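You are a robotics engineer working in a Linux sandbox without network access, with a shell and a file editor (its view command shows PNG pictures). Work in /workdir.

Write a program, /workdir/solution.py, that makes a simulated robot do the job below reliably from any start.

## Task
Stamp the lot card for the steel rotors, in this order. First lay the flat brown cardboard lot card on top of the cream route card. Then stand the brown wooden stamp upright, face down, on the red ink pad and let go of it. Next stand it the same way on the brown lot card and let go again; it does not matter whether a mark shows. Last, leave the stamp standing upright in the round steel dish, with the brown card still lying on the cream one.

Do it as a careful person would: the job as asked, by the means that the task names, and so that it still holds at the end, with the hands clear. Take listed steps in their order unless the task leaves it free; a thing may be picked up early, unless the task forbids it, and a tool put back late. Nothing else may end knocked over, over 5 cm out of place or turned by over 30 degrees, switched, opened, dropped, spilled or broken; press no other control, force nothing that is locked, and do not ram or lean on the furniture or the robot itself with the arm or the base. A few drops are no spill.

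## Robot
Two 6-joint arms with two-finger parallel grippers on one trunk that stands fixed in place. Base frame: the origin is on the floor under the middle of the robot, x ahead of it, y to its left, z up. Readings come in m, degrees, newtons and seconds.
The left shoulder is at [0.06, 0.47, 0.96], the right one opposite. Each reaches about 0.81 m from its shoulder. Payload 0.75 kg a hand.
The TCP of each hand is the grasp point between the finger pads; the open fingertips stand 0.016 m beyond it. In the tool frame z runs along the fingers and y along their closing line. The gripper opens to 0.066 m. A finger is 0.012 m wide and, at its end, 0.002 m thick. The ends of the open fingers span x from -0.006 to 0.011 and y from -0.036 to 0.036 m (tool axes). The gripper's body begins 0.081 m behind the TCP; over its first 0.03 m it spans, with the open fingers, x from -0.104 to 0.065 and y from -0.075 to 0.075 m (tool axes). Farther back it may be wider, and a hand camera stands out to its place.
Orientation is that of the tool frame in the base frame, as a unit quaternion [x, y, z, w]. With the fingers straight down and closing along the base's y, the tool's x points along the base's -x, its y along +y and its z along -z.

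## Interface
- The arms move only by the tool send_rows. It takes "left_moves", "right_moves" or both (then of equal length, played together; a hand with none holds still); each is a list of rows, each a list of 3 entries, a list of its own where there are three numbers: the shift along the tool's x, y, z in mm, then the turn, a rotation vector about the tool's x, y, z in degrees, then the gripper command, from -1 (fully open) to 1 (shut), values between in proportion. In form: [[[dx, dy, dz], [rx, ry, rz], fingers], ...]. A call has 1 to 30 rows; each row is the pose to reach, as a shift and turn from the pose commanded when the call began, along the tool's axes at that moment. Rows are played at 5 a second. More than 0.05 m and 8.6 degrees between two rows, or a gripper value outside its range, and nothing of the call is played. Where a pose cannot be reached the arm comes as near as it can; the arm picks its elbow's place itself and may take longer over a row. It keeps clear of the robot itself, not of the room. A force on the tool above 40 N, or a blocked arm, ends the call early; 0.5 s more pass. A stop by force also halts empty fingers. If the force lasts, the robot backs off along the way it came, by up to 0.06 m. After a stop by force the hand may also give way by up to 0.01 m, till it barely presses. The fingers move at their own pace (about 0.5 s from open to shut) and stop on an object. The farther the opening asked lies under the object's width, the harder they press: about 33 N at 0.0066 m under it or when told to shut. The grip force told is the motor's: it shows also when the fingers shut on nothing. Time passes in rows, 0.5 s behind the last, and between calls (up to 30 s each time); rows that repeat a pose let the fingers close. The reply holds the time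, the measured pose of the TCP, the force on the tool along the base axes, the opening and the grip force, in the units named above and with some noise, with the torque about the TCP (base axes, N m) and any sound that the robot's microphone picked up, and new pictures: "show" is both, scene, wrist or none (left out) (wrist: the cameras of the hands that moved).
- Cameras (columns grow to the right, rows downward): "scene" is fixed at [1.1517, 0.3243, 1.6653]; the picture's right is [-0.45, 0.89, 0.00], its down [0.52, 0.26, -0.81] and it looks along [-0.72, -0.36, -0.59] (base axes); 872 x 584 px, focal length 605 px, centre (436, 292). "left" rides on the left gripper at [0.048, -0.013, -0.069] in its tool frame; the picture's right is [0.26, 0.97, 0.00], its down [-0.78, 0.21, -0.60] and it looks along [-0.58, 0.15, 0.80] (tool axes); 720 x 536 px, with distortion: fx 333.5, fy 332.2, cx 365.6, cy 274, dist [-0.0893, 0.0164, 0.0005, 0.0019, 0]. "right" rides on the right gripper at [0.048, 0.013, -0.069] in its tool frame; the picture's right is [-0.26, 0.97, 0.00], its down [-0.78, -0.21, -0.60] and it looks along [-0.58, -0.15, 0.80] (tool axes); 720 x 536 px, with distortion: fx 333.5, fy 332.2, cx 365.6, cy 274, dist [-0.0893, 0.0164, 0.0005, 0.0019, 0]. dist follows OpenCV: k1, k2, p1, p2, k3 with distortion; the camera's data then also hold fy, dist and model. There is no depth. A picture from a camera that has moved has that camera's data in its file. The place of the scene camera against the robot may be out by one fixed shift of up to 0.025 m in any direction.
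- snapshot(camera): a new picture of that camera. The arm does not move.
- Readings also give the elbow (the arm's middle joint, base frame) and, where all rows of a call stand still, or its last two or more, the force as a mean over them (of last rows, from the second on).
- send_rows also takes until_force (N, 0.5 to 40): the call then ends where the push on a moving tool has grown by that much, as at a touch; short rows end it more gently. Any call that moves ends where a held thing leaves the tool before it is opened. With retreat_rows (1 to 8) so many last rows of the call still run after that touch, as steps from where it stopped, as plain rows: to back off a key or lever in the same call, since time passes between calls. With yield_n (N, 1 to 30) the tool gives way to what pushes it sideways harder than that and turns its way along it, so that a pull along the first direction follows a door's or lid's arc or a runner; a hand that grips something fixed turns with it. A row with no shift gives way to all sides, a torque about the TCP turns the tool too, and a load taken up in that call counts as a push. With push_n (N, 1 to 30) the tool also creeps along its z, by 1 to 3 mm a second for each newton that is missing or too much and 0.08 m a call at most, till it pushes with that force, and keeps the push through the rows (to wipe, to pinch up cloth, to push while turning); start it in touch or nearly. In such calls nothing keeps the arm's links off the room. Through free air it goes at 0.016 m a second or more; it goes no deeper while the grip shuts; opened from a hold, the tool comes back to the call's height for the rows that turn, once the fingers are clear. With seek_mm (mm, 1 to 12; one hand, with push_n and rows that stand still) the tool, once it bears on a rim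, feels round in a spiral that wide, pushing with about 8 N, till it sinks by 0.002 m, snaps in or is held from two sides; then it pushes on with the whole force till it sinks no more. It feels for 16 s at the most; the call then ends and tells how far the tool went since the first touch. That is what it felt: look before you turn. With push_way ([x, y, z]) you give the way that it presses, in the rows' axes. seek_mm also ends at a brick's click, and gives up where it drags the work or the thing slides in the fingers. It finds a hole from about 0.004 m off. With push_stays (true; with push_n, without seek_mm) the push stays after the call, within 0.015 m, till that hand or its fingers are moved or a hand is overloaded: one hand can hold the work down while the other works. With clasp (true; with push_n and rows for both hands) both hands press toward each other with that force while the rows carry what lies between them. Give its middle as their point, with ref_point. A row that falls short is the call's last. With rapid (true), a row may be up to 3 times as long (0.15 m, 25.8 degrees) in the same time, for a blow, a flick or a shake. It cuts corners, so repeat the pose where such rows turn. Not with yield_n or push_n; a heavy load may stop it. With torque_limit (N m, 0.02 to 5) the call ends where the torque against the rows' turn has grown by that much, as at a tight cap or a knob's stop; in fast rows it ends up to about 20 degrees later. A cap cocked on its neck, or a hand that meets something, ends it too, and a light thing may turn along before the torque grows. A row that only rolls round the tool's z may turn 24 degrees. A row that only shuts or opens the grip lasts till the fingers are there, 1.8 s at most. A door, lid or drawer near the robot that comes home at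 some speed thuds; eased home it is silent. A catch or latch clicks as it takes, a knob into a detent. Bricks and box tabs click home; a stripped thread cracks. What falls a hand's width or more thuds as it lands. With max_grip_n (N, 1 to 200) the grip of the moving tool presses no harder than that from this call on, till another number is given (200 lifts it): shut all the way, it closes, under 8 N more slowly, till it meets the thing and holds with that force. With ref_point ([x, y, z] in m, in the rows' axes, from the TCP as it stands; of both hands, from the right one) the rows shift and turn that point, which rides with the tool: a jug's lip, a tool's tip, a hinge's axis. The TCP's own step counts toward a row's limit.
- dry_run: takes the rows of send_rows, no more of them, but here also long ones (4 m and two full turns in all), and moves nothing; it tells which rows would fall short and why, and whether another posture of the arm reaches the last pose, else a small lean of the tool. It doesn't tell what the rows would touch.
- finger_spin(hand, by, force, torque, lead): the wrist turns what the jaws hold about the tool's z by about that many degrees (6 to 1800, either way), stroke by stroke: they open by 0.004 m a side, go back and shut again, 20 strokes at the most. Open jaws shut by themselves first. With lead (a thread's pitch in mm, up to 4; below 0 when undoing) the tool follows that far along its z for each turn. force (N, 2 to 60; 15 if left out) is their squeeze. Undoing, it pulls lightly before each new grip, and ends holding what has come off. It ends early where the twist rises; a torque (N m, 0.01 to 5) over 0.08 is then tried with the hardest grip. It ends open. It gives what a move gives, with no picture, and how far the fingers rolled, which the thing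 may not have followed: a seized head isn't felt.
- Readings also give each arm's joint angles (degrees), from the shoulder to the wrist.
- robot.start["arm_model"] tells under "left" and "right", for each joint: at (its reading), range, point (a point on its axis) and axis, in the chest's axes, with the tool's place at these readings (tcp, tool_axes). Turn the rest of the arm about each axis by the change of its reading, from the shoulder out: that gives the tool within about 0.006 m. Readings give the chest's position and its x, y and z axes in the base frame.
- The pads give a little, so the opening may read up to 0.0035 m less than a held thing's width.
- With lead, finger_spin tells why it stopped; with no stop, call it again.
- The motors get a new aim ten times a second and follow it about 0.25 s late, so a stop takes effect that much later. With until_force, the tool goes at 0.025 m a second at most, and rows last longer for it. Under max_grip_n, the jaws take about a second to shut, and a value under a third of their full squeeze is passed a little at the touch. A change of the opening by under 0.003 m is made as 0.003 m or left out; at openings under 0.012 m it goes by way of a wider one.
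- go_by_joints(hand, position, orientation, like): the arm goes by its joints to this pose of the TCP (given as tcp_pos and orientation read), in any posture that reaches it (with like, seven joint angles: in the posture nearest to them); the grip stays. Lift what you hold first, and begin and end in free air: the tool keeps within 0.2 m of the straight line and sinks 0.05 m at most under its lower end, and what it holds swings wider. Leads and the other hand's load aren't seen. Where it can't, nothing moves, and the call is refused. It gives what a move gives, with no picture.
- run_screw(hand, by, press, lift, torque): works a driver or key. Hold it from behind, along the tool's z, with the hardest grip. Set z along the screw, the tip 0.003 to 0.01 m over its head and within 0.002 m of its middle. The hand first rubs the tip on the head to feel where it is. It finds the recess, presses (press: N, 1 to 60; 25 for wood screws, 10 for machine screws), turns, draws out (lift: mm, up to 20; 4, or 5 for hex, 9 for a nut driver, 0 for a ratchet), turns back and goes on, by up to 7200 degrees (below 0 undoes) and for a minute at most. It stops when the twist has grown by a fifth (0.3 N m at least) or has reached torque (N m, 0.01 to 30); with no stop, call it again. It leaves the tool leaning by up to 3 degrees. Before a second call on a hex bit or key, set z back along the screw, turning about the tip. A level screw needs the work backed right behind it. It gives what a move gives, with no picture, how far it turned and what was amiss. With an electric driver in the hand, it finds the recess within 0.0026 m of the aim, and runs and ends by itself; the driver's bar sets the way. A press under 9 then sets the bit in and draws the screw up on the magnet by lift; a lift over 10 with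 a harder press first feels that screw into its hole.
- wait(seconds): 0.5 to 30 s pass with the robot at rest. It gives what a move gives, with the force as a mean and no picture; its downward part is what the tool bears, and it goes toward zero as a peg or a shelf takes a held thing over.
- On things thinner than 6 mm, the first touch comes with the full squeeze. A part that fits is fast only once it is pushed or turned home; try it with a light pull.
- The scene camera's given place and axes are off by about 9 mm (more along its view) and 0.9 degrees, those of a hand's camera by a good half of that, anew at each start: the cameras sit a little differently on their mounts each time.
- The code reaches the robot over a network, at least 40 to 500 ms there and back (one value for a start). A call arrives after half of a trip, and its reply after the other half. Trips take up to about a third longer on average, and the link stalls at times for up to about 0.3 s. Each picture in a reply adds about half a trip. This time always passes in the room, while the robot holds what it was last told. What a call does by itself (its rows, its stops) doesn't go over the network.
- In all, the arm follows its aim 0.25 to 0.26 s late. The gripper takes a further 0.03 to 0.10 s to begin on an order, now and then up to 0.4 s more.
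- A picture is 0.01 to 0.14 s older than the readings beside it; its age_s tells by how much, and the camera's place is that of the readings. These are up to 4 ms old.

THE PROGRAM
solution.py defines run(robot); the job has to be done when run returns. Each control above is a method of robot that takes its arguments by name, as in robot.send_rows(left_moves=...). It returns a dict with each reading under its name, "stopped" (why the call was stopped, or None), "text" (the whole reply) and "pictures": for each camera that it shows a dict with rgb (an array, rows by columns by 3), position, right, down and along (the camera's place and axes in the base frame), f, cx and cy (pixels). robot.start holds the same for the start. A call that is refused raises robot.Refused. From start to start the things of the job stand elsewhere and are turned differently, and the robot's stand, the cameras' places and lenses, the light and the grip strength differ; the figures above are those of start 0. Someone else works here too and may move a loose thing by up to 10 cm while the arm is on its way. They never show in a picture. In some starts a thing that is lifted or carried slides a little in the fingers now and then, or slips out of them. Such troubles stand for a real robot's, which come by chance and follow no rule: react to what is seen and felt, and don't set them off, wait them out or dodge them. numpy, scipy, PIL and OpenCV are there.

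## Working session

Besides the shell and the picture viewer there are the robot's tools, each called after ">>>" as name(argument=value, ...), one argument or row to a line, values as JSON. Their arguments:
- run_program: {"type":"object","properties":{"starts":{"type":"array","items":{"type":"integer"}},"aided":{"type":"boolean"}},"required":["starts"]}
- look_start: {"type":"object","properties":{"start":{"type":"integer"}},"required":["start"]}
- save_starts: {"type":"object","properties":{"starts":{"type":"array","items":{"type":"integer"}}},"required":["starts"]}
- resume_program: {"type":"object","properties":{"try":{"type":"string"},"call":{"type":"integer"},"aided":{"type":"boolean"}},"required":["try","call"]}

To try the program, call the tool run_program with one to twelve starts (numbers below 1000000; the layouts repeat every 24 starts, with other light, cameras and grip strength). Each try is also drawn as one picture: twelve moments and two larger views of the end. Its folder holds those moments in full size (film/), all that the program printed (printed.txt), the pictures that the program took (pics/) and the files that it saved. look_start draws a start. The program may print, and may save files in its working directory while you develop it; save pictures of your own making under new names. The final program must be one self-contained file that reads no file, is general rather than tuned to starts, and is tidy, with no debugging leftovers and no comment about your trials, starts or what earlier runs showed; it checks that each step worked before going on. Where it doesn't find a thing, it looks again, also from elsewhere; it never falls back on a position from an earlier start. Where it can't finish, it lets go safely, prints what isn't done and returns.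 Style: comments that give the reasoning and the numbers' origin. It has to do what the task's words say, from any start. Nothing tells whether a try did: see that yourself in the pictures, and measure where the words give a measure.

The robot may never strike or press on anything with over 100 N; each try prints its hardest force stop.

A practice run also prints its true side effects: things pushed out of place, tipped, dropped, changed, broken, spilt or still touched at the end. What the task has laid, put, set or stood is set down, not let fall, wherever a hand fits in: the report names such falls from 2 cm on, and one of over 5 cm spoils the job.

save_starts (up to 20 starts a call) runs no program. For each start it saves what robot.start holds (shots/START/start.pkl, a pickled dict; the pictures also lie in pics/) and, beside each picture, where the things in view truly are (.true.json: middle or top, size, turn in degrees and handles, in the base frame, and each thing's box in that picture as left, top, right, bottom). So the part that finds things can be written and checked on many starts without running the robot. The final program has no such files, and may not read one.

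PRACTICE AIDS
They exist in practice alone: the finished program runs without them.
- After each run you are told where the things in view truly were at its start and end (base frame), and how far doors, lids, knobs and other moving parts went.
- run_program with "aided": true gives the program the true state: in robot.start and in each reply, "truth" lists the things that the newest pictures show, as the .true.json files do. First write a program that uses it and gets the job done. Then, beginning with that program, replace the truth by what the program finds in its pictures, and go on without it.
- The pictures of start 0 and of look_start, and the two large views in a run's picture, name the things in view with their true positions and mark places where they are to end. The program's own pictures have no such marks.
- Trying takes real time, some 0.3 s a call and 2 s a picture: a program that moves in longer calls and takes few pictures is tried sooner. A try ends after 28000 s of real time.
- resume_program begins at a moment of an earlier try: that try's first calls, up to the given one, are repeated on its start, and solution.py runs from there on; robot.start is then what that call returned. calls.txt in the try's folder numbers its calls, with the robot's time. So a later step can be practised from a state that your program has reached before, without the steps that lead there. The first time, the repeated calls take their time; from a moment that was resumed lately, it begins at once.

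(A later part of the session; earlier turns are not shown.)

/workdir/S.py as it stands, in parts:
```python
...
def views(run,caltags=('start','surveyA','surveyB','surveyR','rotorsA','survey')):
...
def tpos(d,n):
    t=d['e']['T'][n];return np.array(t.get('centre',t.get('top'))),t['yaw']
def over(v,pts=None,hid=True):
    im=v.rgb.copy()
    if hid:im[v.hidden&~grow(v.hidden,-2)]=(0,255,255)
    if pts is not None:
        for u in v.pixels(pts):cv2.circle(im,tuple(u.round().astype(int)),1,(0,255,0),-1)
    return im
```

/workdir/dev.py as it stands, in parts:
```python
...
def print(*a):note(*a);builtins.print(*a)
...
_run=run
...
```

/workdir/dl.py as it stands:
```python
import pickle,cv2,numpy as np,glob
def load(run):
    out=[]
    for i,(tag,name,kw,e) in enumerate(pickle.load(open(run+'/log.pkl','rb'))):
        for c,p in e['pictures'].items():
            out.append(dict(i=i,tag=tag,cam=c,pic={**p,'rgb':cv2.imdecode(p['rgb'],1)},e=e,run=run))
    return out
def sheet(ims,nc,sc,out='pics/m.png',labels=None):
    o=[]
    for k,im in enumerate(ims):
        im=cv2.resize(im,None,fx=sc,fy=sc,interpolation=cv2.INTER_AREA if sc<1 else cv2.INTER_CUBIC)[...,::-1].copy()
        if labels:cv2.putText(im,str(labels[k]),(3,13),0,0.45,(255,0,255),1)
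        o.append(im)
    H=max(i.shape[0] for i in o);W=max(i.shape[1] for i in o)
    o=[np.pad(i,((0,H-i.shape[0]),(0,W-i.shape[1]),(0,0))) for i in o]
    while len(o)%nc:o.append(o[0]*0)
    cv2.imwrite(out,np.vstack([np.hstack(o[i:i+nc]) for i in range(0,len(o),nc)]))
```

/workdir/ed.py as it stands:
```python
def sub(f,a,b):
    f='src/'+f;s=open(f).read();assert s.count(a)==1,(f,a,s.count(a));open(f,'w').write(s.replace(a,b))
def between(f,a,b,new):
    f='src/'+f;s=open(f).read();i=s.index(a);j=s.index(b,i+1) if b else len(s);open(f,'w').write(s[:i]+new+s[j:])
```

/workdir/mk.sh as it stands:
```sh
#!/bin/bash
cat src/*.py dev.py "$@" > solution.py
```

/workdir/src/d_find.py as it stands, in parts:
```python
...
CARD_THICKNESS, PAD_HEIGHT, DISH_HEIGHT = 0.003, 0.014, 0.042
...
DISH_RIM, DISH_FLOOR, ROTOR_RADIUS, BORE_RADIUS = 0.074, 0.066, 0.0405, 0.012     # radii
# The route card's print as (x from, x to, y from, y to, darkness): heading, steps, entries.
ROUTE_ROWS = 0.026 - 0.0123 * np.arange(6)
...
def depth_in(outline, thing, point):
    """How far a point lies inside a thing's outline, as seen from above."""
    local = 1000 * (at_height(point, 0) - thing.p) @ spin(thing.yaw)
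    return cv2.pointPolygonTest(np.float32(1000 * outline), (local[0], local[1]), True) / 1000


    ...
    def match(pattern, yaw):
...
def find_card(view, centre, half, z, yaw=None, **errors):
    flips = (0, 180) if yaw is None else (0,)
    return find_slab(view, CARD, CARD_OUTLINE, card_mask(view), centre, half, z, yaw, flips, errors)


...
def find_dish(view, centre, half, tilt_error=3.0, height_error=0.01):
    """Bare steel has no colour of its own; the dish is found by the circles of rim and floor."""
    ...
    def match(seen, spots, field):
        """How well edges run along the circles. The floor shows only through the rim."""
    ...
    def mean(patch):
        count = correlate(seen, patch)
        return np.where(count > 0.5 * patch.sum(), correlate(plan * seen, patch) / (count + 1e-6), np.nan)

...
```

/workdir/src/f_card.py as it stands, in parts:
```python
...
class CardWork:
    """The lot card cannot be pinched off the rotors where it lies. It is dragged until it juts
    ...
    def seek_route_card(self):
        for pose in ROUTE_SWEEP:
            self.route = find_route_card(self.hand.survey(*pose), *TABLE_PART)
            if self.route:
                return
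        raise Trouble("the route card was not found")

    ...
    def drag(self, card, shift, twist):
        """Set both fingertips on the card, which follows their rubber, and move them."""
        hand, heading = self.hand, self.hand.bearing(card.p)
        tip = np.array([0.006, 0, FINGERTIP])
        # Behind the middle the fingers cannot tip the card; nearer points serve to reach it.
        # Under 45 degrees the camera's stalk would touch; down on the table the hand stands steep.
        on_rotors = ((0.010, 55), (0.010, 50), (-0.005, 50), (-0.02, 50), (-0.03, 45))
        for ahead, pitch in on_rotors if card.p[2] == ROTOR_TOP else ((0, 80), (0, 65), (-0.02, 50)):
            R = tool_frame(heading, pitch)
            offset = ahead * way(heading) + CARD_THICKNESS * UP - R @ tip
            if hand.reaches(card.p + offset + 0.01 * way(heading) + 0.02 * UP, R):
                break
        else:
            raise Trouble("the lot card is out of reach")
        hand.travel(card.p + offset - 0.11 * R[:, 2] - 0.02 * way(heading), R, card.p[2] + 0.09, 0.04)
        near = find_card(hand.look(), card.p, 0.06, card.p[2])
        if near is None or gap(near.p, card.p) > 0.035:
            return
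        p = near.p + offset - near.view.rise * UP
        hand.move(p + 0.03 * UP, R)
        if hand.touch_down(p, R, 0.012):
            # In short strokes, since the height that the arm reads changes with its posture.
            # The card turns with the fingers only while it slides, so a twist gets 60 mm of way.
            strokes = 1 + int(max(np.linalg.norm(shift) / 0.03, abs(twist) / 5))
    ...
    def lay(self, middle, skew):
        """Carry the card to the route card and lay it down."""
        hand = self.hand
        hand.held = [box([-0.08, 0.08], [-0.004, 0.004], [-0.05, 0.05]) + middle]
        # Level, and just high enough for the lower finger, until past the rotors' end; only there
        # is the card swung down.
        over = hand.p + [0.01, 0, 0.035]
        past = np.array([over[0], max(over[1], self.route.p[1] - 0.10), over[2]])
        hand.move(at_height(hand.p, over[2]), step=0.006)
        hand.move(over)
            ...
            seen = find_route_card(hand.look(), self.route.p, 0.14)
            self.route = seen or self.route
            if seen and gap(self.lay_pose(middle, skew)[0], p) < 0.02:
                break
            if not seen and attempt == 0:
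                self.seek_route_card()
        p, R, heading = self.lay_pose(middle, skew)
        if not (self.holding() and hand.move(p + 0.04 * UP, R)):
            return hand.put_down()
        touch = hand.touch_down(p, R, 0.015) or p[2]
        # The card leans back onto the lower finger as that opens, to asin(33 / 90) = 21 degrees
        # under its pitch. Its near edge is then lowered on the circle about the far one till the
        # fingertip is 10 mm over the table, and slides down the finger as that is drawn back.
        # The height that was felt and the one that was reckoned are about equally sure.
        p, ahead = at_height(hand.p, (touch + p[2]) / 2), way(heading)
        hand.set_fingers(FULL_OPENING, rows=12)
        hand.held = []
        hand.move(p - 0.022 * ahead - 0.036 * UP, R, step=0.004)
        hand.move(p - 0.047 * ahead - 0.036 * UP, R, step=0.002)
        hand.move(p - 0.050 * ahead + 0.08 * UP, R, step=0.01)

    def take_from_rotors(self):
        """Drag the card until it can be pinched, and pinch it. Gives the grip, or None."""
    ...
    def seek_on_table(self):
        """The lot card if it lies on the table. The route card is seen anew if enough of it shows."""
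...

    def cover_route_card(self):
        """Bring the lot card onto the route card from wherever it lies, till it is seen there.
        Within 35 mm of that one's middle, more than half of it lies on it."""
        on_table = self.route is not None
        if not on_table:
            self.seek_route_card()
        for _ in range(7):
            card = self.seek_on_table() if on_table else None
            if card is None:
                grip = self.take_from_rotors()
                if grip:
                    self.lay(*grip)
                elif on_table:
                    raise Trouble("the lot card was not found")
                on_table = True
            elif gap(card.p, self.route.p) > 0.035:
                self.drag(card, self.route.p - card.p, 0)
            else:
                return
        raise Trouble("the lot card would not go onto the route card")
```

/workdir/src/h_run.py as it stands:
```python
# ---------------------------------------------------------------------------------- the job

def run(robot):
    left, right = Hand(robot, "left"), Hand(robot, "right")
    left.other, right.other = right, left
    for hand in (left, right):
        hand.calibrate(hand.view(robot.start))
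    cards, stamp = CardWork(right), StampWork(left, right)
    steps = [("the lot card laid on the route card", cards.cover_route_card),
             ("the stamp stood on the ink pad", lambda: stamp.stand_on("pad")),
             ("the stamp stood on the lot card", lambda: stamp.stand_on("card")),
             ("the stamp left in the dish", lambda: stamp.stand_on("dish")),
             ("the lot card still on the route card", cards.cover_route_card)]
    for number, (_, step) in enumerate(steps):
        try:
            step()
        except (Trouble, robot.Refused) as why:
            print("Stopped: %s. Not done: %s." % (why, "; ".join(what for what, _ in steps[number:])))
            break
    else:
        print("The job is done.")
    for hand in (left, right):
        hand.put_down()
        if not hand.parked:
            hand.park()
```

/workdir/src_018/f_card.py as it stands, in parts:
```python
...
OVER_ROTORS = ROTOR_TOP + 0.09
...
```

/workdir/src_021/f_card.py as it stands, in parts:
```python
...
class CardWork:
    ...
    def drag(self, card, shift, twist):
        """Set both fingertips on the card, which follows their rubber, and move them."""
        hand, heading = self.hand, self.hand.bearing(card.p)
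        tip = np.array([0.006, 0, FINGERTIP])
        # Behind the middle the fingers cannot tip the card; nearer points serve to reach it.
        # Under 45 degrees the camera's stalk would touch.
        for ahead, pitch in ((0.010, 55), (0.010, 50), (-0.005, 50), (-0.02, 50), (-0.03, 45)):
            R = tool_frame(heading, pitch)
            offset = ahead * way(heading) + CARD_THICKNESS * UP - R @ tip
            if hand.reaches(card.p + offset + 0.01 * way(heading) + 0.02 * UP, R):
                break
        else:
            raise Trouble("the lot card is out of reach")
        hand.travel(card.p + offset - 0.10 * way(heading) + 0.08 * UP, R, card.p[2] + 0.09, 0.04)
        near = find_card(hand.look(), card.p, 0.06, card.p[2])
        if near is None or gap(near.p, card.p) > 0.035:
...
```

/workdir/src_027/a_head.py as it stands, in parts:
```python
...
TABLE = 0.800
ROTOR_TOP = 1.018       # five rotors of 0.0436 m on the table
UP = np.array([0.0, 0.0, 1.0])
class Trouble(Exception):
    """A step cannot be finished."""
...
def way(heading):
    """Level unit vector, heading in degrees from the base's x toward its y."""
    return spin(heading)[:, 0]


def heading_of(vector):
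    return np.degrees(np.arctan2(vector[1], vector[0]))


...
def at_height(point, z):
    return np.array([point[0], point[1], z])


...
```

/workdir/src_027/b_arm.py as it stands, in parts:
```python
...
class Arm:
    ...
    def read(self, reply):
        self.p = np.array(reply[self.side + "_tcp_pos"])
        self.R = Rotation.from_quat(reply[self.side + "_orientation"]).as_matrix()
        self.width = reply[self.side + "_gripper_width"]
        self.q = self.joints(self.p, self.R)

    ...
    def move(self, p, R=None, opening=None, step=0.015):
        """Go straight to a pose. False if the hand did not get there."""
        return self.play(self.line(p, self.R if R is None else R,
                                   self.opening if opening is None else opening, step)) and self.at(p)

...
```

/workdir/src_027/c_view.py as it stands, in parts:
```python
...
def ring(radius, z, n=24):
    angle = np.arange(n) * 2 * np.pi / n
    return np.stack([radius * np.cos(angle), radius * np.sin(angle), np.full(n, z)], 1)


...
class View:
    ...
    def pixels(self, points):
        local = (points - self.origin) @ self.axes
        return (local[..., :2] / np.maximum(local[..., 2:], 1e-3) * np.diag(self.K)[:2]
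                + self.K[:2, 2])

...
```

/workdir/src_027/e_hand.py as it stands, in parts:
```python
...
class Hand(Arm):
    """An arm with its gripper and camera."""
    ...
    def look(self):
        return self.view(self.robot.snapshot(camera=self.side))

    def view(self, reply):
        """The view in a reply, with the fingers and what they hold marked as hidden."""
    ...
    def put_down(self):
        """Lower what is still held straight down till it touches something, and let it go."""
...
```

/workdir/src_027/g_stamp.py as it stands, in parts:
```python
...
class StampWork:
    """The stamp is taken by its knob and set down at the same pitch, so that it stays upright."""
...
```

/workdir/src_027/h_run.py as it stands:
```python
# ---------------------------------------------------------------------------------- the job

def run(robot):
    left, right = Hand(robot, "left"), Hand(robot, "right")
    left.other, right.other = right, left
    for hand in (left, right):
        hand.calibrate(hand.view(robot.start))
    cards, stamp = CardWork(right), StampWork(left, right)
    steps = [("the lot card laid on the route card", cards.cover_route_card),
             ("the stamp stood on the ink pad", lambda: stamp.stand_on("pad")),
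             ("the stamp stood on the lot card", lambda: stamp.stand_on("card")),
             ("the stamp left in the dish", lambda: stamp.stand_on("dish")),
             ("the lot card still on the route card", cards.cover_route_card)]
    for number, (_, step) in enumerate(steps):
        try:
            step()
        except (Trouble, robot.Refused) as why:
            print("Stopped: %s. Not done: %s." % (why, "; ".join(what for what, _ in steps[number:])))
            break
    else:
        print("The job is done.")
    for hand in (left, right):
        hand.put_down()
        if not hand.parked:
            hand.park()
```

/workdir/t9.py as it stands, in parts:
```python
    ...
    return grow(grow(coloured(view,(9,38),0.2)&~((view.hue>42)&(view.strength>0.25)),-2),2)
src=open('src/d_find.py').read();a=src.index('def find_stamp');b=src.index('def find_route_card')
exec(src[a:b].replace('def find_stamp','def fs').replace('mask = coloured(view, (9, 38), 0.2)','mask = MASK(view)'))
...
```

```bash
cd /workdir; sed -n 52,60p runs/029_start11/calls.txt | cut -c1-200; python - <<'EOF'
from S import *
L=pickle.load(open('runs/029_start11/log.pkl','rb'))
for i in range(52,59):
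    tag,name,kw,e=L[i];print(i,tag,name,e['time'],e['right_tcp_pos'],len(kw.get('right_moves',[])),e['T']['lot card'],e['T']['route card']['centre'],e['text'][-200:] if i==55 else '')
pickle.dump(L[55][2],open('/tmp/c55.pkl','wb'));print(L[55][2])
EOF
```

```text
52 109.3 s send_rows
53 110.5 s send_rows
54 114.7 s send_rows
55 118.0 s send_rows
56 121.6 s send_rows
57 125.0 s send_rows
58 131.3 s send_rows
59 131.8 s snapshot
60 135.1 s send_rows
52 test/lay/touch_down send_rows 109.3 [0.4469, -0.0268, 0.883] 1 {'name': 'lot card', 'centre': [0.464, -0.024, 0.846], 'size': [0.166, 0.155, 0.003], 'yaw': -69.0, 'tilt': 67, 'foot_top_z': [0.746, 0.947]} [0.35, -0.035, 0.8] 
53 test/lay/touch_down send_rows 110.5 [0.4475, -0.0262, 0.8826] 1 {'name': 'lot card', 'centre': [0.465, -0.023, 0.846], 'size': [0.166, 0.155, 0.003], 'yaw': -69.0, 'tilt': 67, 'foot_top_z': [0.745, 0.946]} [0.35, -0.035, 0.8] 
54 test/lay/set_fingers send_rows 114.7 [0.4478, -0.0236, 0.8856] 15 {'name': 'lot card', 'centre': [0.454, -0.025, 0.834], 'size': [0.166, 0.155, 0.003], 'yaw': -60.0, 'tilt': 49, 'foot_top_z': [0.749, 0.919]} [0.35, -0.035, 0.8] 
55 test/lay/move send_rows 118.0 [0.425, -0.0262, 0.846] 12 {'name': 'lot card', 'centre': [0.451, -0.026, 0.801], 'size': [0.166, 0.155, 0.003], 'yaw': -50.0, 'tilt': 0, 'foot_top_z': [0.8, 0.803]} [0.345, -0.085, 0.8] ow: [0.1989, -0.2641, 1.1389]
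right joints allow a turn about the tool's z of: [200.0, -140.0]
chest position: [-0.0002, 0.0001, 0.9601]
chest axes: [[1.0, 0.0, 0.0], [0.0, 1.0, 0.0], [0.0, 0.0, 1.0]]
56 test/lay/move send_rows 121.6 [0.4011, -0.0295, 0.8437] 13 {'name': 'lot card', 'centre': [0.451, -0.026, 0.801], 'size': [0.166, 0.155, 0.003], 'yaw': -50.0, 'tilt': 0, 'foot_top_z': [0.8, 0.803]} [0.345, -0.085, 0.8] 
57 test/lay/move send_rows 125.0 [0.3976, -0.0276, 0.9622] 12 {'name': 'lot card', 'centre': [0.451, -0.026, 0.801], 'size': [0.166, 0.155, 0.003], 'yaw': -50.0, 'tilt': 0, 'foot_top_z': [0.8, 0.803]} [0.345, -0.085, 0.8] 
58 test/seek_on_table/travel send_rows 131.3 [0.3115, -0.0422, 0.9695] 27 {'name': 'lot card', 'centre': [0.451, -0.026, 0.801], 'size': [0.166, 0.155, 0.003], 'yaw': -50.0, 'tilt': 0, 'foot_top_z': [0.8, 0.803]} [0.345, -0.085, 0.8] 
{'right_moves': [[[-2.220803425413478, 1.1949078445482921, -3.482750361109685], [0.3958676869886099, -0.6325958191624133, -0.05904923977038123], -1.0], [[-3.3518045353702233, 2.719880813282719, -5.916737689069938], [0.695876750912047, -0.9839027898212757, -0.02524880635542569], -1.0], [[-3.2513335855116754, 5.233326383195713, -4.223501075201039], [0.734493487648313, -0.9977098286614882, 0.006103060225960082], -1.0], [[-3.0401829538404774, 8.20519229107374, -1.5324348998885913], [0.7045910339359336, -0.933968905696992, 0.009522877063454343], -1.0], [[-2.8292931867000077, 11.177287023630205, 1.1575107401325926], [0.6746693589414041, -0.8702170134545163, 0.012965301075851777], -1.0], [[-2.618651411226831, 14.14962871303009, 3.8463432643510003], [0.6447283471121665, -0.8064541091888798, 0.016429365350719496], -1.0], [[-2.4082459226899533, 17.122233972101572, 6.5340698458018425], [0.6147678974237284, -0.7426801050164668, 0.019914190463965566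], -1.0], [[-2.198066056163366, 20.095118059883212, 9.220697443531442], [0.584787923227607, -0.6788948719084292, 0.023418974973656918], -1.0], [[-1.952376329920823, 23.18350770600164, 12.141026595578197], [0.5386350467466309, -0.5960698271368045, 0.02003853347401578], -1.0], [[-1.6056818204302161, 26.579865072411938, 15.675519734747299], [0.4500805423893961, -0.46279354350943985, -0.00165248963190571], -1.0], [[-1.147702054187897, 30.282368486726, 19.798643377796274], [0.32075195601442075, -0.28011644161191734, -0.041318080673967514], -1.0], [[-0.566584188568684, 34.29048483614603, 24.485363972400997], [0.1521894221151988, -0.049009447091049346, -0.09864823353035301], -1.0]]}
```

```bash
cd /workdir; cat > e13.py <<'EOF'
def test(robot):
    hand=Hand(robot,'right');p,R=hand.p,hand.R;ahead=way(heading_of(R[:,2]))
    for k in np.arange(1,13)/12:
        hand.move(p-k*(0.022*ahead+0.036*UP),R,step=0.004)
        T=robot.T;print(hand.p,T['lot card']['centre'],T['lot card']['tilt'],T['route card']['centre'],T['route card']['yaw'])
        if k in(0.25,0.5,0.75,1):robot.snapshot(camera='scene')
EOF
./mk.sh e13.py
```

```text
(no output)
```

>>> resume_program(
  try="runs/029_start11",
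  call=54,
  aided=true,
)

```text
start 11: the program ran to its end; ended at 134 s after 16 calls; force stops 0; side effects: none; picture: runs/030_start11/film.png
truly, at the start (base frame, m): lot card middle [0.659, -0.304, 1.02], turned -90.0 degrees; route card middle [0.35, -0.035, 0.8], turned -84.0 degrees; inspection stamp middle [0.3, 0.122, 0.835], turned -113.0 degrees; ink pad middle [0.417, 0.1, 0.807], turned -87.0 degrees; dish top [0.391, 0.259, 0.814], turned -81.0 degrees; large rotor middle [0.532, -0.572, 0.997], turned -85.0 degrees; large rotor middle [0.532, -0.572, 0.953], turned -81.0 degrees; large rotor middle [0.537, -0.489, 0.997], turned -72.0 degrees; large rotor middle [0.532, -0.571, 0.909], turned -70.0 degrees; large rotor middle [0.537, -0.489, 0.953], turned -56.0 degrees; steel parts dish middle [0.391, 0.259, 0.821], turned -81.0 degrees; bronze bush middle [0.37, -0.502, 0.814], turned -90.0 degrees; bronze bush middle [0.303, -0.452, 0.814], turned -90.0 degrees; large rotor middle [0.617, -0.576, 0.997], turned -78.0 degrees; large rotor middle [0.529, -0.406, 0.997], turned -82.0 degrees; scored bush middle [0.276, -0.432, 0.814], turned -90.0 degrees
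truly, at the end (base frame, m): lot card middle [0.458, -0.023, 0.801], turned -52.0 degrees; route card middle [0.35, -0.035, 0.8], turned -84.0 degrees; inspection stamp middle [0.3, 0.122, 0.835], turned -113.0 degrees; ink pad middle [0.417, 0.1, 0.807], turned -87.0 degrees; dish top [0.391, 0.259, 0.814], turned -81.0 degrees; large rotor middle [0.522, -0.242, 0.866], turned -72.0 degrees; large rotor middle [0.522, -0.241, 0.822], turned -77.0 degrees; large rotor middle [0.522, -0.242, 0.909], turned -76.0 degrees; large rotor middle [0.522, -0.241, 0.953], turned -86.0 degrees; steel parts dish middle [0.391, 0.259, 0.821], turned -81.0 degrees; large rotor middle [0.522, -0.241, 0.997], turned -57.0 degrees; large rotor middle [0.605, -0.246, 0.866], turned -62.0 degrees; bronze bush middle [0.368, -0.302, 0.814], turned -90.0 degrees; large rotor middle [0.605, -0.246, 0.822], turned -60.0 degrees; large rotor middle [0.605, -0.245, 0.909], turned -87.0 degrees; large rotor middle [0.691, -0.163, 0.866], turned -62.0 degrees
[ 0.4449 -0.0253  0.8798] [0.452, -0.026, 0.832] 45 [0.35, -0.035, 0.8] -84.0
[ 0.4452 -0.0227  0.8926] [0.455, -0.025, 0.833] 49 [0.35, -0.035, 0.8] -84.0
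[ 0.4428 -0.0232  0.8781] [0.461, -0.024, 0.826] 35 [0.35, -0.035, 0.8] -84.0
[ 0.4413 -0.0238  0.8735] [0.458, -0.023, 0.801] 0 [0.35, -0.035, 0.8] -84.0
[ 0.4377 -0.0254  0.8688] [0.458, -0.023, 0.801] 0 [0.35, -0.035, 0.8] -84.0
[ 0.4367 -0.0245  0.8665] [0.458, -0.023, 0.801] 0 [0.35, -0.035, 0.8] -84.0
[ 0.4349 -0.0246  0.8653] [0.458, -0.023, 0.801] 0 [0.35, -0.035, 0.8] -84.0
[ 0.4327 -0.0248  0.8615] [0.458, -0.023, 0.801] 0 [0.35, -0.035, 0.8] -84.0
[ 0.4321 -0.0252  0.86  ] [0.458, -0.023, 0.801] 0 [0.35, -0.035, 0.8] -84.0
[ 0.4289 -0.0251  0.8575] [0.458, -0.023, 0.801] 0 [0.35, -0.035, 0.8] -84.0
[ 0.4267 -0.0259  0.8513] [0.458, -0.023, 0.801] 0 [0.35, -0.035, 0.8] -84.0
[ 0.4246 -0.0259  0.851 ] [0.458, -0.023, 0.801] 0 [0.35, -0.035, 0.8] -84.0
```

```bash
cd /workdir; cat > /tmp/p2.py <<'EOF'
from ed import *
between('f_card.py',"    def cover_route_card(self):",None,
'''    def check(self):
        """Make sure that the lot card's middle lies over the route card. Sliding it there is no
        remedy: the route card clings to it more than to the table and would go along."""
        card = self.seek_on_table()
        if card is None:
            raise Trouble("the lot card was not found")
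        if depth_in(ROUTE_OUTLINE, self.route, card.p) < 0:
            raise Trouble("the lot card lies beside the route card")

    def cover_route_card(self):
        """Lay the lot card on the route card; if it slips back onto the rotors, take it again."""
        self.seek_route_card()
        for _ in range(3):
            grip = self.take_from_rotors()
            if grip is None or self.lay(*grip):
                break
        self.check()

''')
sub('f_card.py','''        # Under 45 degrees the camera's stalk would touch; down on the table the hand stands steep.
        on_rotors = ((0.010, 55), (0.010, 50), (-0.005, 50), (-0.02, 50), (-0.03, 45))
        for ahead, pitch in on_rotors if card.p[2] == ROTOR_TOP else ((0, 80), (0, 65), (-0.02, 50)):
''','''        # Under 45 degrees the camera's stalk would touch.
        for ahead, pitch in ((0.010, 55), (0.010, 50), (-0.005, 50), (-0.02, 50), (-0.03, 45)):
''')
sub('f_card.py',"R, card.p[2] + 0.09, 0.04)","R, OVER_ROTORS, 0.04)")
sub('f_card.py',"near = find_card(hand.look(), card.p, 0.06, card.p[2])","near = find_card(hand.look(), card.p, 0.06, ROTOR_TOP)")
sub('f_card.py','"""Carry the card to the route card and lay it down."""','"""Carry the card to the route card and lay it down. False if it did not get there."""')
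sub('f_card.py',"            return hand.put_down()\n","            hand.put_down()\n            return False\n")
sub('f_card.py',"        hand.move(p - 0.050 * ahead + 0.08 * UP, R, step=0.01)\n","        hand.move(p - 0.050 * ahead + 0.08 * UP, R, step=0.01)\n        return True\n")
sub('d_find.py',"# The route card's print as","ROUTE_OUTLINE = np.array([[-0.07, -0.05], [-0.07, 0.05], [0.07, 0.05], [0.07, -0.05]])\n# The route card's print as")
sub('h_run.py','("the lot card still on the route card", cards.cover_route_card)','("the lot card still on the route card", cards.check)')
EOF
python /tmp/p2.py; cat > e14.py <<'EOF'
# remembered places are falsified, as if the things had been moved since they were seen
import random
def off(lo=0.04,hi=0.10):return random.uniform(lo,hi)*way(random.uniform(0,360))
def test(robot):
    random.seed(int(robot.start['right_tcp_pos'][1]*1e4))
    take=StampWork.take;so=StampWork.stand_on;st={}
    def stand_on(s,name):st['name']=name;st['n']=0;return so(s,name)
    def tk(s,stamp,R):
        st['n']+=1
        if st['n']==1 and st['name']=='pad':
            d=off();d[0]=abs(d[0]);print('stamp off',d);stamp=s.known['stamp']=stamp._replace(p=stamp.p+d);st['n']=0;st['name']='pad2'
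            return take(s,stamp,R)
        ok=take(s,stamp,R)
        if ok and st['n']==1:
            n=st['name'].rstrip('2');d=off();print(n,'off',d);s.known[n]=s.known[n]._replace(p=s.known[n].p+d)
        return ok
    StampWork.take=tk;StampWork.stand_on=stand_on
    lay=CardWork.lay
    def ly(s,*a):
        d=off();d[1]=abs(d[1]);print('route off',d);s.route=s.route._replace(p=s.route.p+d);return lay(s,*a)
    CardWork.lay=ly
    drag=CardWork.drag;c=[0]
    def dg(s,card,*a):
        c[0]+=1
        if c[0]==1:d=off();d[0]=-abs(d[0]);print('lot off',d);card=card._replace(p=card.p+d)
        return drag(s,card,*a)
    CardWork.drag=dg
    _run(robot)
EOF
./mk.sh e14.py; python -c "import solution"
```

```text
(no output)
```

>>> run_program(
  starts=[100,201,302,403],
  aided=true,
)

```text
start 100: the program ran to its end; ended at 501 s after 266 calls; force stops 0; side effects: stamp tipped; picture: runs/031_start100/film.png
truly, at the start (base frame, m): lot card middle [0.709, -0.404, 1.02], turned -90.0 degrees; route card middle [0.4, -0.135, 0.8], turned -84.0 degrees; inspection stamp middle [0.34, 0.07, 0.835], turned 129.0 degrees; ink pad middle [0.498, -0.02, 0.807], turned -95.0 degrees; dish top [0.444, 0.201, 0.814], turned 10.0 degrees; shipping box middle [0.4, 0.38, 0.855], turned -90.0 degrees; scored bush middle [0.325, -0.532, 0.814], turned -90.0 degrees; bronze bush middle [0.353, -0.552, 0.814], turned -90.0 degrees; large rotor middle [0.582, -0.672, 0.997], turned -85.0 degrees; bronze bush middle [0.42, -0.602, 0.814], turned -90.0 degrees; large rotor middle [0.586, -0.589, 0.997], turned -72.0 degrees; large rotor middle [0.582, -0.672, 0.953], turned -81.0 degrees; right parts cupboard door middle [0.329, 0.818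, 0.92], turned to 0.0 degrees (shut 0.0, open 105.0); open carton middle [0.41, -0.472, 0.861], turned -90.0 degrees; large rotor middle [0.587, -0.589, 0.953], turned -56.0 degrees; large rotor middle [0.579, -0.506, 0.997], turned -82.0 degrees
truly, at the end (base frame, m): lot card middle [0.4, -0.134, 0.802], turned -50.0 degrees; route card middle [0.403, -0.133, 0.8], turned -84.0 degrees; inspection stamp middle [0.465, 0.21, 0.827], turned 174.0 degrees; ink pad middle [0.498, -0.02, 0.807], turned -95.0 degrees; dish top [0.443, 0.2, 0.814], turned 11.0 degrees; large rotor middle [0.579, -0.506, 0.997], turned -82.0 degrees; large rotor middle [0.587, -0.424, 0.997], turned -60.0 degrees; large rotor middle [0.572, -0.342, 0.997], turned -57.0 degrees; shipping box middle [0.4, 0.38, 0.855], turned -90.0 degrees; open carton middle [0.41, -0.472, 0.861], turned -90.0 degrees; large rotor middle [0.58, -0.506, 0.953], turned -72.0 degrees; bronze bush middle [0.359, -0.452, 0.814], turned -90.0 degrees; large rotor middle [0.587, -0.423, 0.953], turned -89.0 degrees; large rotor middle [0.586, -0.589, 0.997], turned -72.0 degrees; scored bush middle [0.325, -0.532, 0.814], turned -90.0 degrees; large rotor middle [0.572, -0.341, 0.953], turned -86.0 degrees
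truly, parts that move: right parts cupboard door turns from 0 (shut) to 105 (open) degrees: 0 at the start, 0 to 0 on the way, 0 at the end
lot off [-0.0393  0.0605  0.    ]
route off [0.041 0.073 0.   ]
stamp off [ 0.0403 -0.0056  0.    ]
margin 27
card off [-0.032 -0.051  0.   ]
margin 34
dish off [ 0.057  -0.0088  0.    ]
Stopped: the stamp was not found. Not done: the stamp left in the dish; the lot card still on the route card.

start 201: the program ran to its end; ended at 296 s after 195 calls; force stops 0; side effects: none; picture: runs/031_start201/film.png
truly, at the start (base frame, m): lot card middle [0.659, -0.254, 1.02], turned -90.0 degrees; route card middle [0.35, 0.015, 0.8], turned -84.0 degrees; inspection stamp middle [0.299, 0.136, 0.835], turned 105.0 degrees; ink pad middle [0.396, 0.14, 0.807], turned -11.0 degrees; dish top [0.431, 0.309, 0.814], turned 46.0 degrees; large rotor middle [0.532, -0.522, 0.997], turned -85.0 degrees; large rotor middle [0.537, -0.439, 0.997], turned -72.0 degrees; large rotor middle [0.529, -0.356, 0.997], turned -82.0 degrees; large rotor middle [0.532, -0.522, 0.953], turned -81.0 degrees; large rotor middle [0.537, -0.439, 0.953], turned -56.0 degrees; large rotor middle [0.53, -0.356, 0.953], turned -72.0 degrees; large rotor middle [0.532, -0.521, 0.909], turned -70.0 degrees; large rotor middle [0.537, -0.439, 0.909], turned -84.0 degrees; large rotor middle [0.537, -0.274, 0.997], turned -60.0 degrees; bronze bush middle [0.303, -0.402, 0.814], turned -90.0 degrees; bronze bush middle [0.37, -0.452, 0.814], turned -90.0 degrees
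truly, at the end (base frame, m): lot card middle [0.351, 0.015, 0.802], turned -50.0 degrees; route card middle [0.353, 0.014, 0.8], turned -84.0 degrees; inspection stamp middle [0.438, 0.31, 0.849], turned 136.0 degrees; ink pad middle [0.396, 0.14, 0.807], turned -11.0 degrees; dish top [0.431, 0.309, 0.814], turned 46.0 degrees; large rotor middle [0.537, -0.439, 0.997], turned -72.0 degrees; large rotor middle [0.532, -0.522, 0.997], turned -85.0 degrees; large rotor middle [0.529, -0.356, 0.997], turned -82.0 degrees; large rotor middle [0.537, -0.439, 0.953], turned -56.0 degrees; large rotor middle [0.532, -0.522, 0.953], turned -81.0 degrees; large rotor middle [0.53, -0.356, 0.953], turned -72.0 degrees; large rotor middle [0.537, -0.274, 0.997], turned -60.0 degrees; shipping box middle [0.35, 0.53, 0.855], turned -90.0 degrees; large rotor middle [0.537, -0.439, 0.909], turned -84.0 degrees; large rotor middle [0.532, -0.521, 0.909], turned -70.0 degrees; large rotor middle [0.53, -0.356, 0.909], turned -69.0 degrees
lot off [-0.0832  0.0528  0.    ]
route off [-0.0715  0.0229  0.    ]
stamp off [0.0083 0.0776 0.    ]
pad off [-0.0305  0.0303  0.    ]
margin 30
card off [ 0.0445 -0.056   0.    ]
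margin 42
dish off [-0.0293  0.07    0.    ]
margin 55
The job is done.

start 302: the program ran to its end; ended at 352 s after 193 calls; force stops 0; side effects: none; picture: runs/031_start302/film.png
truly, at the start (base frame, m): lot card middle [0.709, -0.454, 1.02], turned -90.0 degrees; route card middle [0.4, -0.185, 0.8], turned -84.0 degrees; inspection stamp middle [0.407, -0.046, 0.835], turned 64.0 degrees; ink pad middle [0.52, 0.06, 0.807], turned -55.0 degrees; dish top [0.357, 0.151, 0.814], turned -2.0 degrees; shipping box middle [0.4, 0.33, 0.855], turned -90.0 degrees; bronze bush middle [0.353, -0.602, 0.814], turned -90.0 degrees; large rotor middle [0.582, -0.722, 0.997], turned -85.0 degrees; bronze bush middle [0.42, -0.652, 0.814], turned -90.0 degrees; large rotor middle [0.586, -0.639, 0.997], turned -72.0 degrees; open carton middle [0.41, -0.522, 0.861], turned -90.0 degrees; large rotor middle [0.582, -0.722, 0.953], turned -81.0 degrees; bronze bush middle [0.359, -0.502, 0.814], turned -90.0 degrees; large rotor middle [0.579, -0.556, 0.997], turned -82.0 degrees; right parts cupboard door middle [0.329, 0.768, 0.92], turned to 0.0 degrees (shut 0.0, open 105.0); bronze bush middle [0.418, -0.552, 0.814], turned -90.0 degrees
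truly, at the end (base frame, m): lot card middle [0.416, -0.184, 0.802], turned -44.0 degrees; route card middle [0.401, -0.187, 0.8], turned -84.0 degrees; inspection stamp middle [0.353, 0.122, 0.849], turned 95.0 degrees; ink pad middle [0.52, 0.06, 0.807], turned -55.0 degrees; dish top [0.357, 0.151, 0.814], turned -2.0 degrees; large rotor middle [0.572, -0.392, 0.997], turned -57.0 degrees; large rotor middle [0.587, -0.474, 0.997], turned -60.0 degrees; large rotor middle [0.579, -0.556, 0.997], turned -82.0 degrees; large rotor middle [0.572, -0.391, 0.953], turned -86.0 degrees; open carton middle [0.41, -0.522, 0.861], turned -90.0 degrees; large rotor middle [0.587, -0.473, 0.953], turned -89.0 degrees; bronze bush middle [0.359, -0.502, 0.814], turned -90.0 degrees; bronze bush middle [0.368, -0.402, 0.814], turned -90.0 degrees; shipping box middle [0.4, 0.33, 0.855], turned -90.0 degrees; large rotor middle [0.58, -0.556, 0.953], turned -72.0 degrees; bronze bush middle [0.418, -0.452, 0.814], turned -90.0 degrees
truly, parts that move: right parts cupboard door turns from 0 (shut) to 105 (open) degrees: 0 at the start, 0 to 0 on the way, 0 at the end
lot off [-0.0405  0.0711  0.    ]
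route off [-0.0275  0.0537  0.    ]
stamp off [ 0.045  -0.0426  0.    ]
margin 27
card off [ 0.0523 -0.034   0.    ]
margin 41
dish off [-0.0115  0.0751  0.    ]
margin 44
The job is done.

start 403: the program ran to its end; ended at 315 s after 187 calls; force stops 0; side effects: none; picture: runs/031_start403/film.png
truly, at the start (base frame, m): lot card middle [0.659, -0.454, 1.02], turned -90.0 degrees; route card middle [0.35, -0.185, 0.8], turned -84.0 degrees; inspection stamp middle [0.355, -0.083, 0.835], turned 34.0 degrees; ink pad middle [0.471, -0.079, 0.807], turned -10.0 degrees; dish top [0.381, 0.132, 0.814], turned -36.0 degrees; large rotor middle [0.522, -0.392, 0.997], turned -57.0 degrees; large rotor middle [0.522, -0.391, 0.953], turned -86.0 degrees; large rotor middle [0.537, -0.474, 0.997], turned -60.0 degrees; shipping box middle [0.35, 0.33, 0.855], turned -90.0 degrees; large rotor middle [0.537, -0.473, 0.953], turned -89.0 degrees; large rotor middle [0.522, -0.392, 0.909], turned -76.0 degrees; large rotor middle [0.605, -0.396, 0.997], turned -60.0 degrees; large rotor middle [0.529, -0.556, 0.997], turned -82.0 degrees; bronze bush middle [0.318, -0.402, 0.814], turned -90.0 degrees; large rotor middle [0.604, -0.396, 0.953], turned -55.0 degrees; large rotor middle [0.537, -0.473, 0.909], turned -58.0 degrees
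truly, at the end (base frame, m): lot card middle [0.353, -0.193, 0.802], turned -51.0 degrees; route card middle [0.354, -0.178, 0.8], turned -83.0 degrees; inspection stamp middle [0.373, 0.125, 0.849], turned 22.0 degrees; ink pad middle [0.472, -0.078, 0.807], turned -10.0 degrees; dish top [0.381, 0.132, 0.814], turned -36.0 degrees; large rotor middle [0.522, -0.391, 0.997], turned -57.0 degrees; large rotor middle [0.537, -0.474, 0.997], turned -60.0 degrees; large rotor middle [0.529, -0.556, 0.997], turned -82.0 degrees; large rotor middle [0.522, -0.391, 0.953], turned -86.0 degrees; large rotor middle [0.537, -0.473, 0.953], turned -88.0 degrees; large rotor middle [0.53, -0.556, 0.953], turned -72.0 degrees; open carton middle [0.36, -0.522, 0.861], turned -90.0 degrees; large rotor middle [0.536, -0.639, 0.997], turned -72.0 degrees; large rotor middle [0.522, -0.392, 0.909], turned -76.0 degrees; large rotor middle [0.537, -0.473, 0.909], turned -58.0 degrees; large rotor middle [0.605, -0.396, 0.997], turned -60.0 degrees
truly, parts that move: right parts cupboard door turns from 0 (shut) to 105 (open) degrees: 0 at the start, 0 to 0 on the way, 0 at the end
lot off [-0.0688  0.0504  0.    ]
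route off [-0.0412  0.0408  0.    ]
stamp off [ 0.0131 -0.0683  0.    ]
pad off [0.0397 0.0215 0.    ]
margin 29
card off [-0.0263  0.0804  0.    ]
margin 34
dish off [ 0.0054 -0.0538  0.    ]
margin 58
The job is done.
```

```bash
cd /workdir; python chk.py 031 | cut -c1-150; sed -n '/^dish off/,$p' runs/031_start100/notes.txt | cut -c1-150 | head -30; grep -n -B12 "^dish off" runs/031_start100/notes.txt | cut -c1-150
```

```text
031_start100 [-3. -1.] drags 3 pinches 1 drift [3, 4, 4, 6] fall [0, 1, 29] rotor 0  
    #155 test/carry/sight dish none true [0. 
    #157 test/carry/sight dish none true [0. 
    SHIFT 168 dish [0.451 0.195 0.829] [0.443 0.2   0.814] 11.0 None 
    #172 test/stands_on/locate inspe none tr 
    SHORT 186 sweep/survey/travel [-11. -16. -13.] 
    SHORT 192 sweep/survey/travel [-17. -28. -18.] 
    #196 test/stands_on/locate inspe none tr 
    SHORT 210 sweep/survey/travel [-11. -17. -12.] 
    SHORT 216 sweep/survey/travel [-16. -28. -17.] 
    #220 test/stands_on/locate inspe none tr 
    SHORT 234 sweep/survey/travel [-11. -18. -12.] 
    SHORT 240 sweep/survey/travel [-18. -28. -19.] 
    #244 test/stands_on/locate inspe none tr 
    SHORT 258 sweep/survey/travel [-11. -17. -13.] 
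    SHORT 264 sweep/survey/travel [-16. -28. -17.]
031_start201 [-2.  1.] drags 3 pinches 1 drift [8, 2, 5, 4] fall [0, 0, 0] rotor 0  
    #81 test/tk/take inspe none true [0.299  
    #169 test/carry/sight dish none true [0. 
    #169 test/carry/sight dish none true [0. 
    #171 test/carry/sight dish none true [0.
031_start302 [15.  3.] drags 3 pinches 1 drift [27, 3, 14, 13] fall [0, 3, 1] rotor 0  
    #127 test/carry/sight lot c none true [  
    #129 test/carry/sight lot c none true [  
    #169 test/carry/sight dish none true [0. 
    #171 test/carry/sight dish none true [0.
031_start403 [ -1. -15.] drags 3 pinches 1 drift [10, 2, 2, 4] fall [0, 0, 1] rotor 1  
    #81 test/tk/take inspe none true [ 0.355 
    #131 test/carry/sight lot c none true [  
    #165 test/carry/sight dish none true [0. 
    #167 test/carry/sight dish none true [0.
dish off [ 0.057  -0.0088  0.    ]
  SHIFT 152 inspection stamp [ 0.388 -0.107  0.839] [ 0.388 -0.106  0.9  ] 125.0 3
  SHIFT 154 inspection stamp [ 0.388 -0.106  0.9  ] [0.487 0.064 0.937] -165.0 5
 #155 test/carry/sight dish none true [0.444 0.201 0.814] 10.0 None
 #155 test/carry/sight dish 0.70 err(-10 4) dyaw -10 lean(-2.4 1.8) rise 22 true [0.444 0.201 0.814] 10.0 None
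  SHIFT 156 inspection stamp [0.487 0.064 0.937] [0.415 0.268 0.963] -164.0 13
 #157 test/carry/sight dish none true [0.444 0.201 0.814] 10.0 None
 #157 test/carry/sight dish 0.89 err(36 -26) dyaw -10 lean(-3.1 -5.5) rise 10 true [0.444 0.201 0.814] 10.0 None
  SHIFT 158 inspection stamp [0.415 0.269 0.962] [0.485 0.18  0.887] -165.0 4
  SHIFT 159 inspection stamp [0.485 0.18  0.887] [0.487 0.178 0.872] -166.0 6
 #167 touch 0.8759 off [ 2. -5.  4.] z 0.8743
  SHIFT 168 inspection stamp [0.49  0.174 0.856] [0.465 0.21  0.827] 174.0 89
  SHIFT 168 dish [0.451 0.195 0.829] [0.443 0.2   0.814] 11.0 None
 #168 fingers 0.066 0.0657
 #172 test/stands_on/locate inspe none true [0.465 0.21  0.827] 174.0 89
 #174 locate/sweep/survey inspe none true [0.465 0.21  0.827] 174.0 89
 #176 locate/sweep/survey inspe none true [0.465 0.21  0.827] 174.0 89
 #178 locate/sweep/survey inspe 0.52 err(-19 14) dyaw 6 lean(0.2 1.0) rise 16 true [0.465 0.21  0.827] 174.0 89
 #180 locate/sweep/survey inspe 0.58 err(-15 8) dyaw 0 lean(0.2 0.3) rise 13 true [0.465 0.21  0.827] 174.0 89
 #182 locate/sweep/survey inspe none true [0.465 0.21  0.827] 174.0 89
 #185 locate/sweep/survey inspe none true [0.465 0.21  0.827] 174.0 89
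  SHORT 186 sweep/survey/travel [-11. -16. -13.]
 #187 locate/sweep/survey inspe none true [0.465 0.21  0.827] 174.0 89
 #189 locate/sweep/survey inspe none true [0.465 0.21  0.827] 174.0 89
 #191 locate/sweep/survey inspe none true [0.465 0.21  0.827] 174.0 89
  SHORT 192 sweep/survey/travel [-17. -28. -18.]
 #193 locate/sweep/survey inspe none true [0.465 0.21  0.827] 174.0 89
 #196 test/stands_on/locate inspe none true [0.465 0.21  0.827] 174.0 89
 #198 locate/sweep/survey inspe 0.53 err(-21 13) dyaw 17 lean(0.4 0.2) rise 13 true [0.465 0.21  0.827] 174.0 89
 #200 locate/sweep/survey inspe none true [0.465 0.21  0.827] 174.0 89
100- #140 test/stands_on/locate inspe 0.96 err(-1 5) dyaw 62 lean(1.7 0.0) rise 4 true [ 0.386 -0.108  0.838] 125.0 0
101- #140 test/stands_on/locate lot c 0.96 err(0 5) dyaw -32 lean(0.2 -1.4) rise 1 true [ 0.4   -0.135  0.802] -50.0 0
102-margin 34
103- cand left dish -14.2 [(-60, 55, 28), (11, 55, 39)]
104- cand right dish inf [(48, 85, 29)]
105- #142 test/locate dish 0.90 err(5 -4) dyaw -10 lean(0.6 -1.5) rise 2 true [0.444 0.201 0.814] 10.0 None
106- #144 test/locate inspe 0.95 err(-2 5) dyaw 50 lean(1.9 0.8) rise 6 true [ 0.386 -0.108  0.838] 125.0 0
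107- plan left dish -14.2 [(-60, 55, 28), (10, 55, 39)]
108- #146 test/tk/take inspe 0.96 err(7 4) dyaw 59 lean(1.7 -2.0) rise -1 true [ 0.386 -0.108  0.838] 125.0 0
109- #148 test/tk/take inspe 0.97 err(7 3) dyaw 56 lean(0.6 -2.8) rise -2 true [ 0.386 -0.108  0.838] 125.0 0
110- #150 test/tk/take inspe 0.96 err(6 4) dyaw 59 lean(-0.5 -4.3) rise -2 true [ 0.386 -0.108  0.838] 125.0 0
111- #151 fingers 0.0 0.0228
112:dish off [ 0.057  -0.0088  0.    ]
```

```bash
cd /workdir; cat > t16.py <<'EOF'
from S import *
import sys
ims=[];lab=[]
for a in sys.argv[1:]:
    r,idx=a.split(':');idx=[int(i) for i in idx.split(',')]
    for d in views(glob.glob('runs/'+r)[0]):
        if d['i'] in idx:
            v=d['v'];P,_=tpos(d,'dish');P=at_height(P,TABLE)
            f=find_dish(v,P,0.14);im=over(v)
            for u in v.pixels(np.vstack([ring(DISH_RIM,DISH_HEIGHT,60)])+P):cv2.circle(im,tuple(u.round().astype(int)),2,(255,0,0),-1)
            if f:
                for u in f.view.pixels(np.vstack([ring(DISH_RIM,DISH_HEIGHT,60),ring(DISH_FLOOR,0.004,60)])+f.p):cv2.circle(im,tuple(u.round().astype(int)),2,(0,255,0),-1)
            ims.append(im);lab.append('%s %d %s'%(r,d['i'],f and '%.2f %s'%(f.score,((f.p-P)*1000).round())))
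sheet(ims,2,0.75,labels=lab)
EOF
python t16.py 031_start100:155,157 031_start201:169,171
```

```text
(no output)
```

View /workdir/pics/m.png

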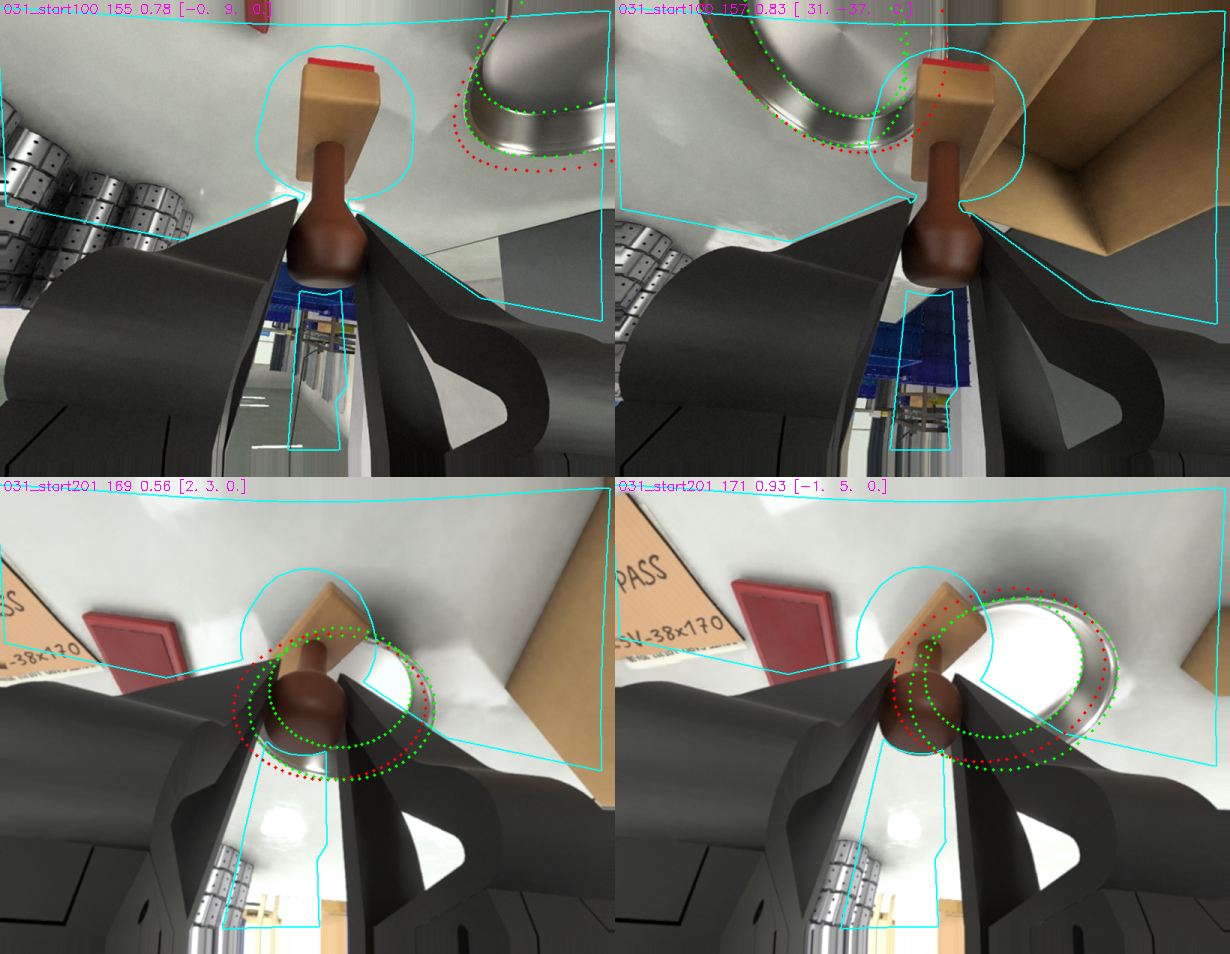

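```bash
cd /workdir; cat > t17.py <<'EOF'
from S import *
import re,sys
rows={}
for r in sorted(sum((glob.glob('runs/'+a+'*') for a in sys.argv[1:]),[])):
    try:N=open(r+'/notes.txt').read().split('\n')
    except Exception:continue
    last={};cur=None;recs=[]
    for l in N:
        m=re.match(r' #(\d+) (\S+) (ink p|dish|lot c) (none|(\S+) err\((\S+) (\S+)\))',l)
        if m:
            i,tag,n=int(m[1]),m[2],m[3];v=None if m[4]=='none' else (float(m[5]),np.array([float(m[6]),float(m[7])]))
            if tag.endswith('locate') and 'stands' not in tag and v:last[n]=v[1];cur=None
            if 'sight' in tag and n in last:
                if cur is None:cur={'n':n,'i':i,'v':None,'loc':last[n],'r':r};recs.append(cur)
                if i==cur['i'] and v and(cur['v'] is None or v[0]>cur['v'][0]):cur['v']=v
    for c in recs:rows.setdefault(c['n'],[]).append(c)
for n,cs in rows.items():
    print(n,len(cs),'none',sum(c['v'] is None for c in cs),'low',sum(c['v'] is not None and c['v'][0]<0.7 for c in cs))
    print('  gaps',sorted(int(np.linalg.norm(c['v'][1]-c['loc'])) for c in cs if c['v']))
    print('  big',[(c['r'][5:],c['i'],c['v'][0],c['loc'],c['v'][1]) for c in cs if c['v'] and np.linalg.norm(c['v'][1]-c['loc'])>20])
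EOF
python t17.py 022 023 024 025 026 028
```

```text
ink p 18 none 0 low 0
  gaps [1, 2, 4, 4, 4, 6, 7, 7, 7, 9, 10, 10, 10, 10, 13, 15, 15, 15]
  big []
lot c 18 none 0 low 2
  gaps [1, 1, 2, 2, 4, 4, 4, 5, 6, 6, 8, 8, 10, 10, 11, 12, 13, 16]
  big []
dish 17 none 0 low 1
  gaps [3, 4, 4, 7, 7, 7, 7, 7, 8, 10, 10, 11, 12, 12, 13, 13, 18]
  big []
```

```bash
cd /workdir; cat >> t17.py <<'EOF'
for n,cs in rows.items():
    E=[]
    for c in cs:
        L=pickle.load(open(c['r']+'/log.pkl','rb'))
        j=next(j for j in range(c['i'],len(L)) if 'set_fingers' in L[j][0])
        e=L[j-1][3];h='left' if 'left_moves' in L[j][2] else 'right'
        if 'inspection stamp' not in e['T'] or not c['v']:continue
        he=1000*(np.array(e[h+'_tcp_pos'])-e['T']['inspection stamp']['centre'])[:2]
        E.append([np.linalg.norm(w*c['v'][1]+(1-w)*c['loc']-he) for w in(0,0.5,1)])
    E=np.array(E);print(n,len(E),'rms',np.sqrt((E**2).mean(0)).round(1),'max',E.max(0).round())
EOF
python t17.py 022 023 024 025 026 028 | tail -3
```

```text
ink p 18 rms [5.2 5.8 9.3] max [11. 10. 17.]
lot c 18 rms [6.4 4.3 5.6] max [12.  8. 12.]
dish 17 rms [10.3 10.1 12.2] max [24. 22. 22.]
```

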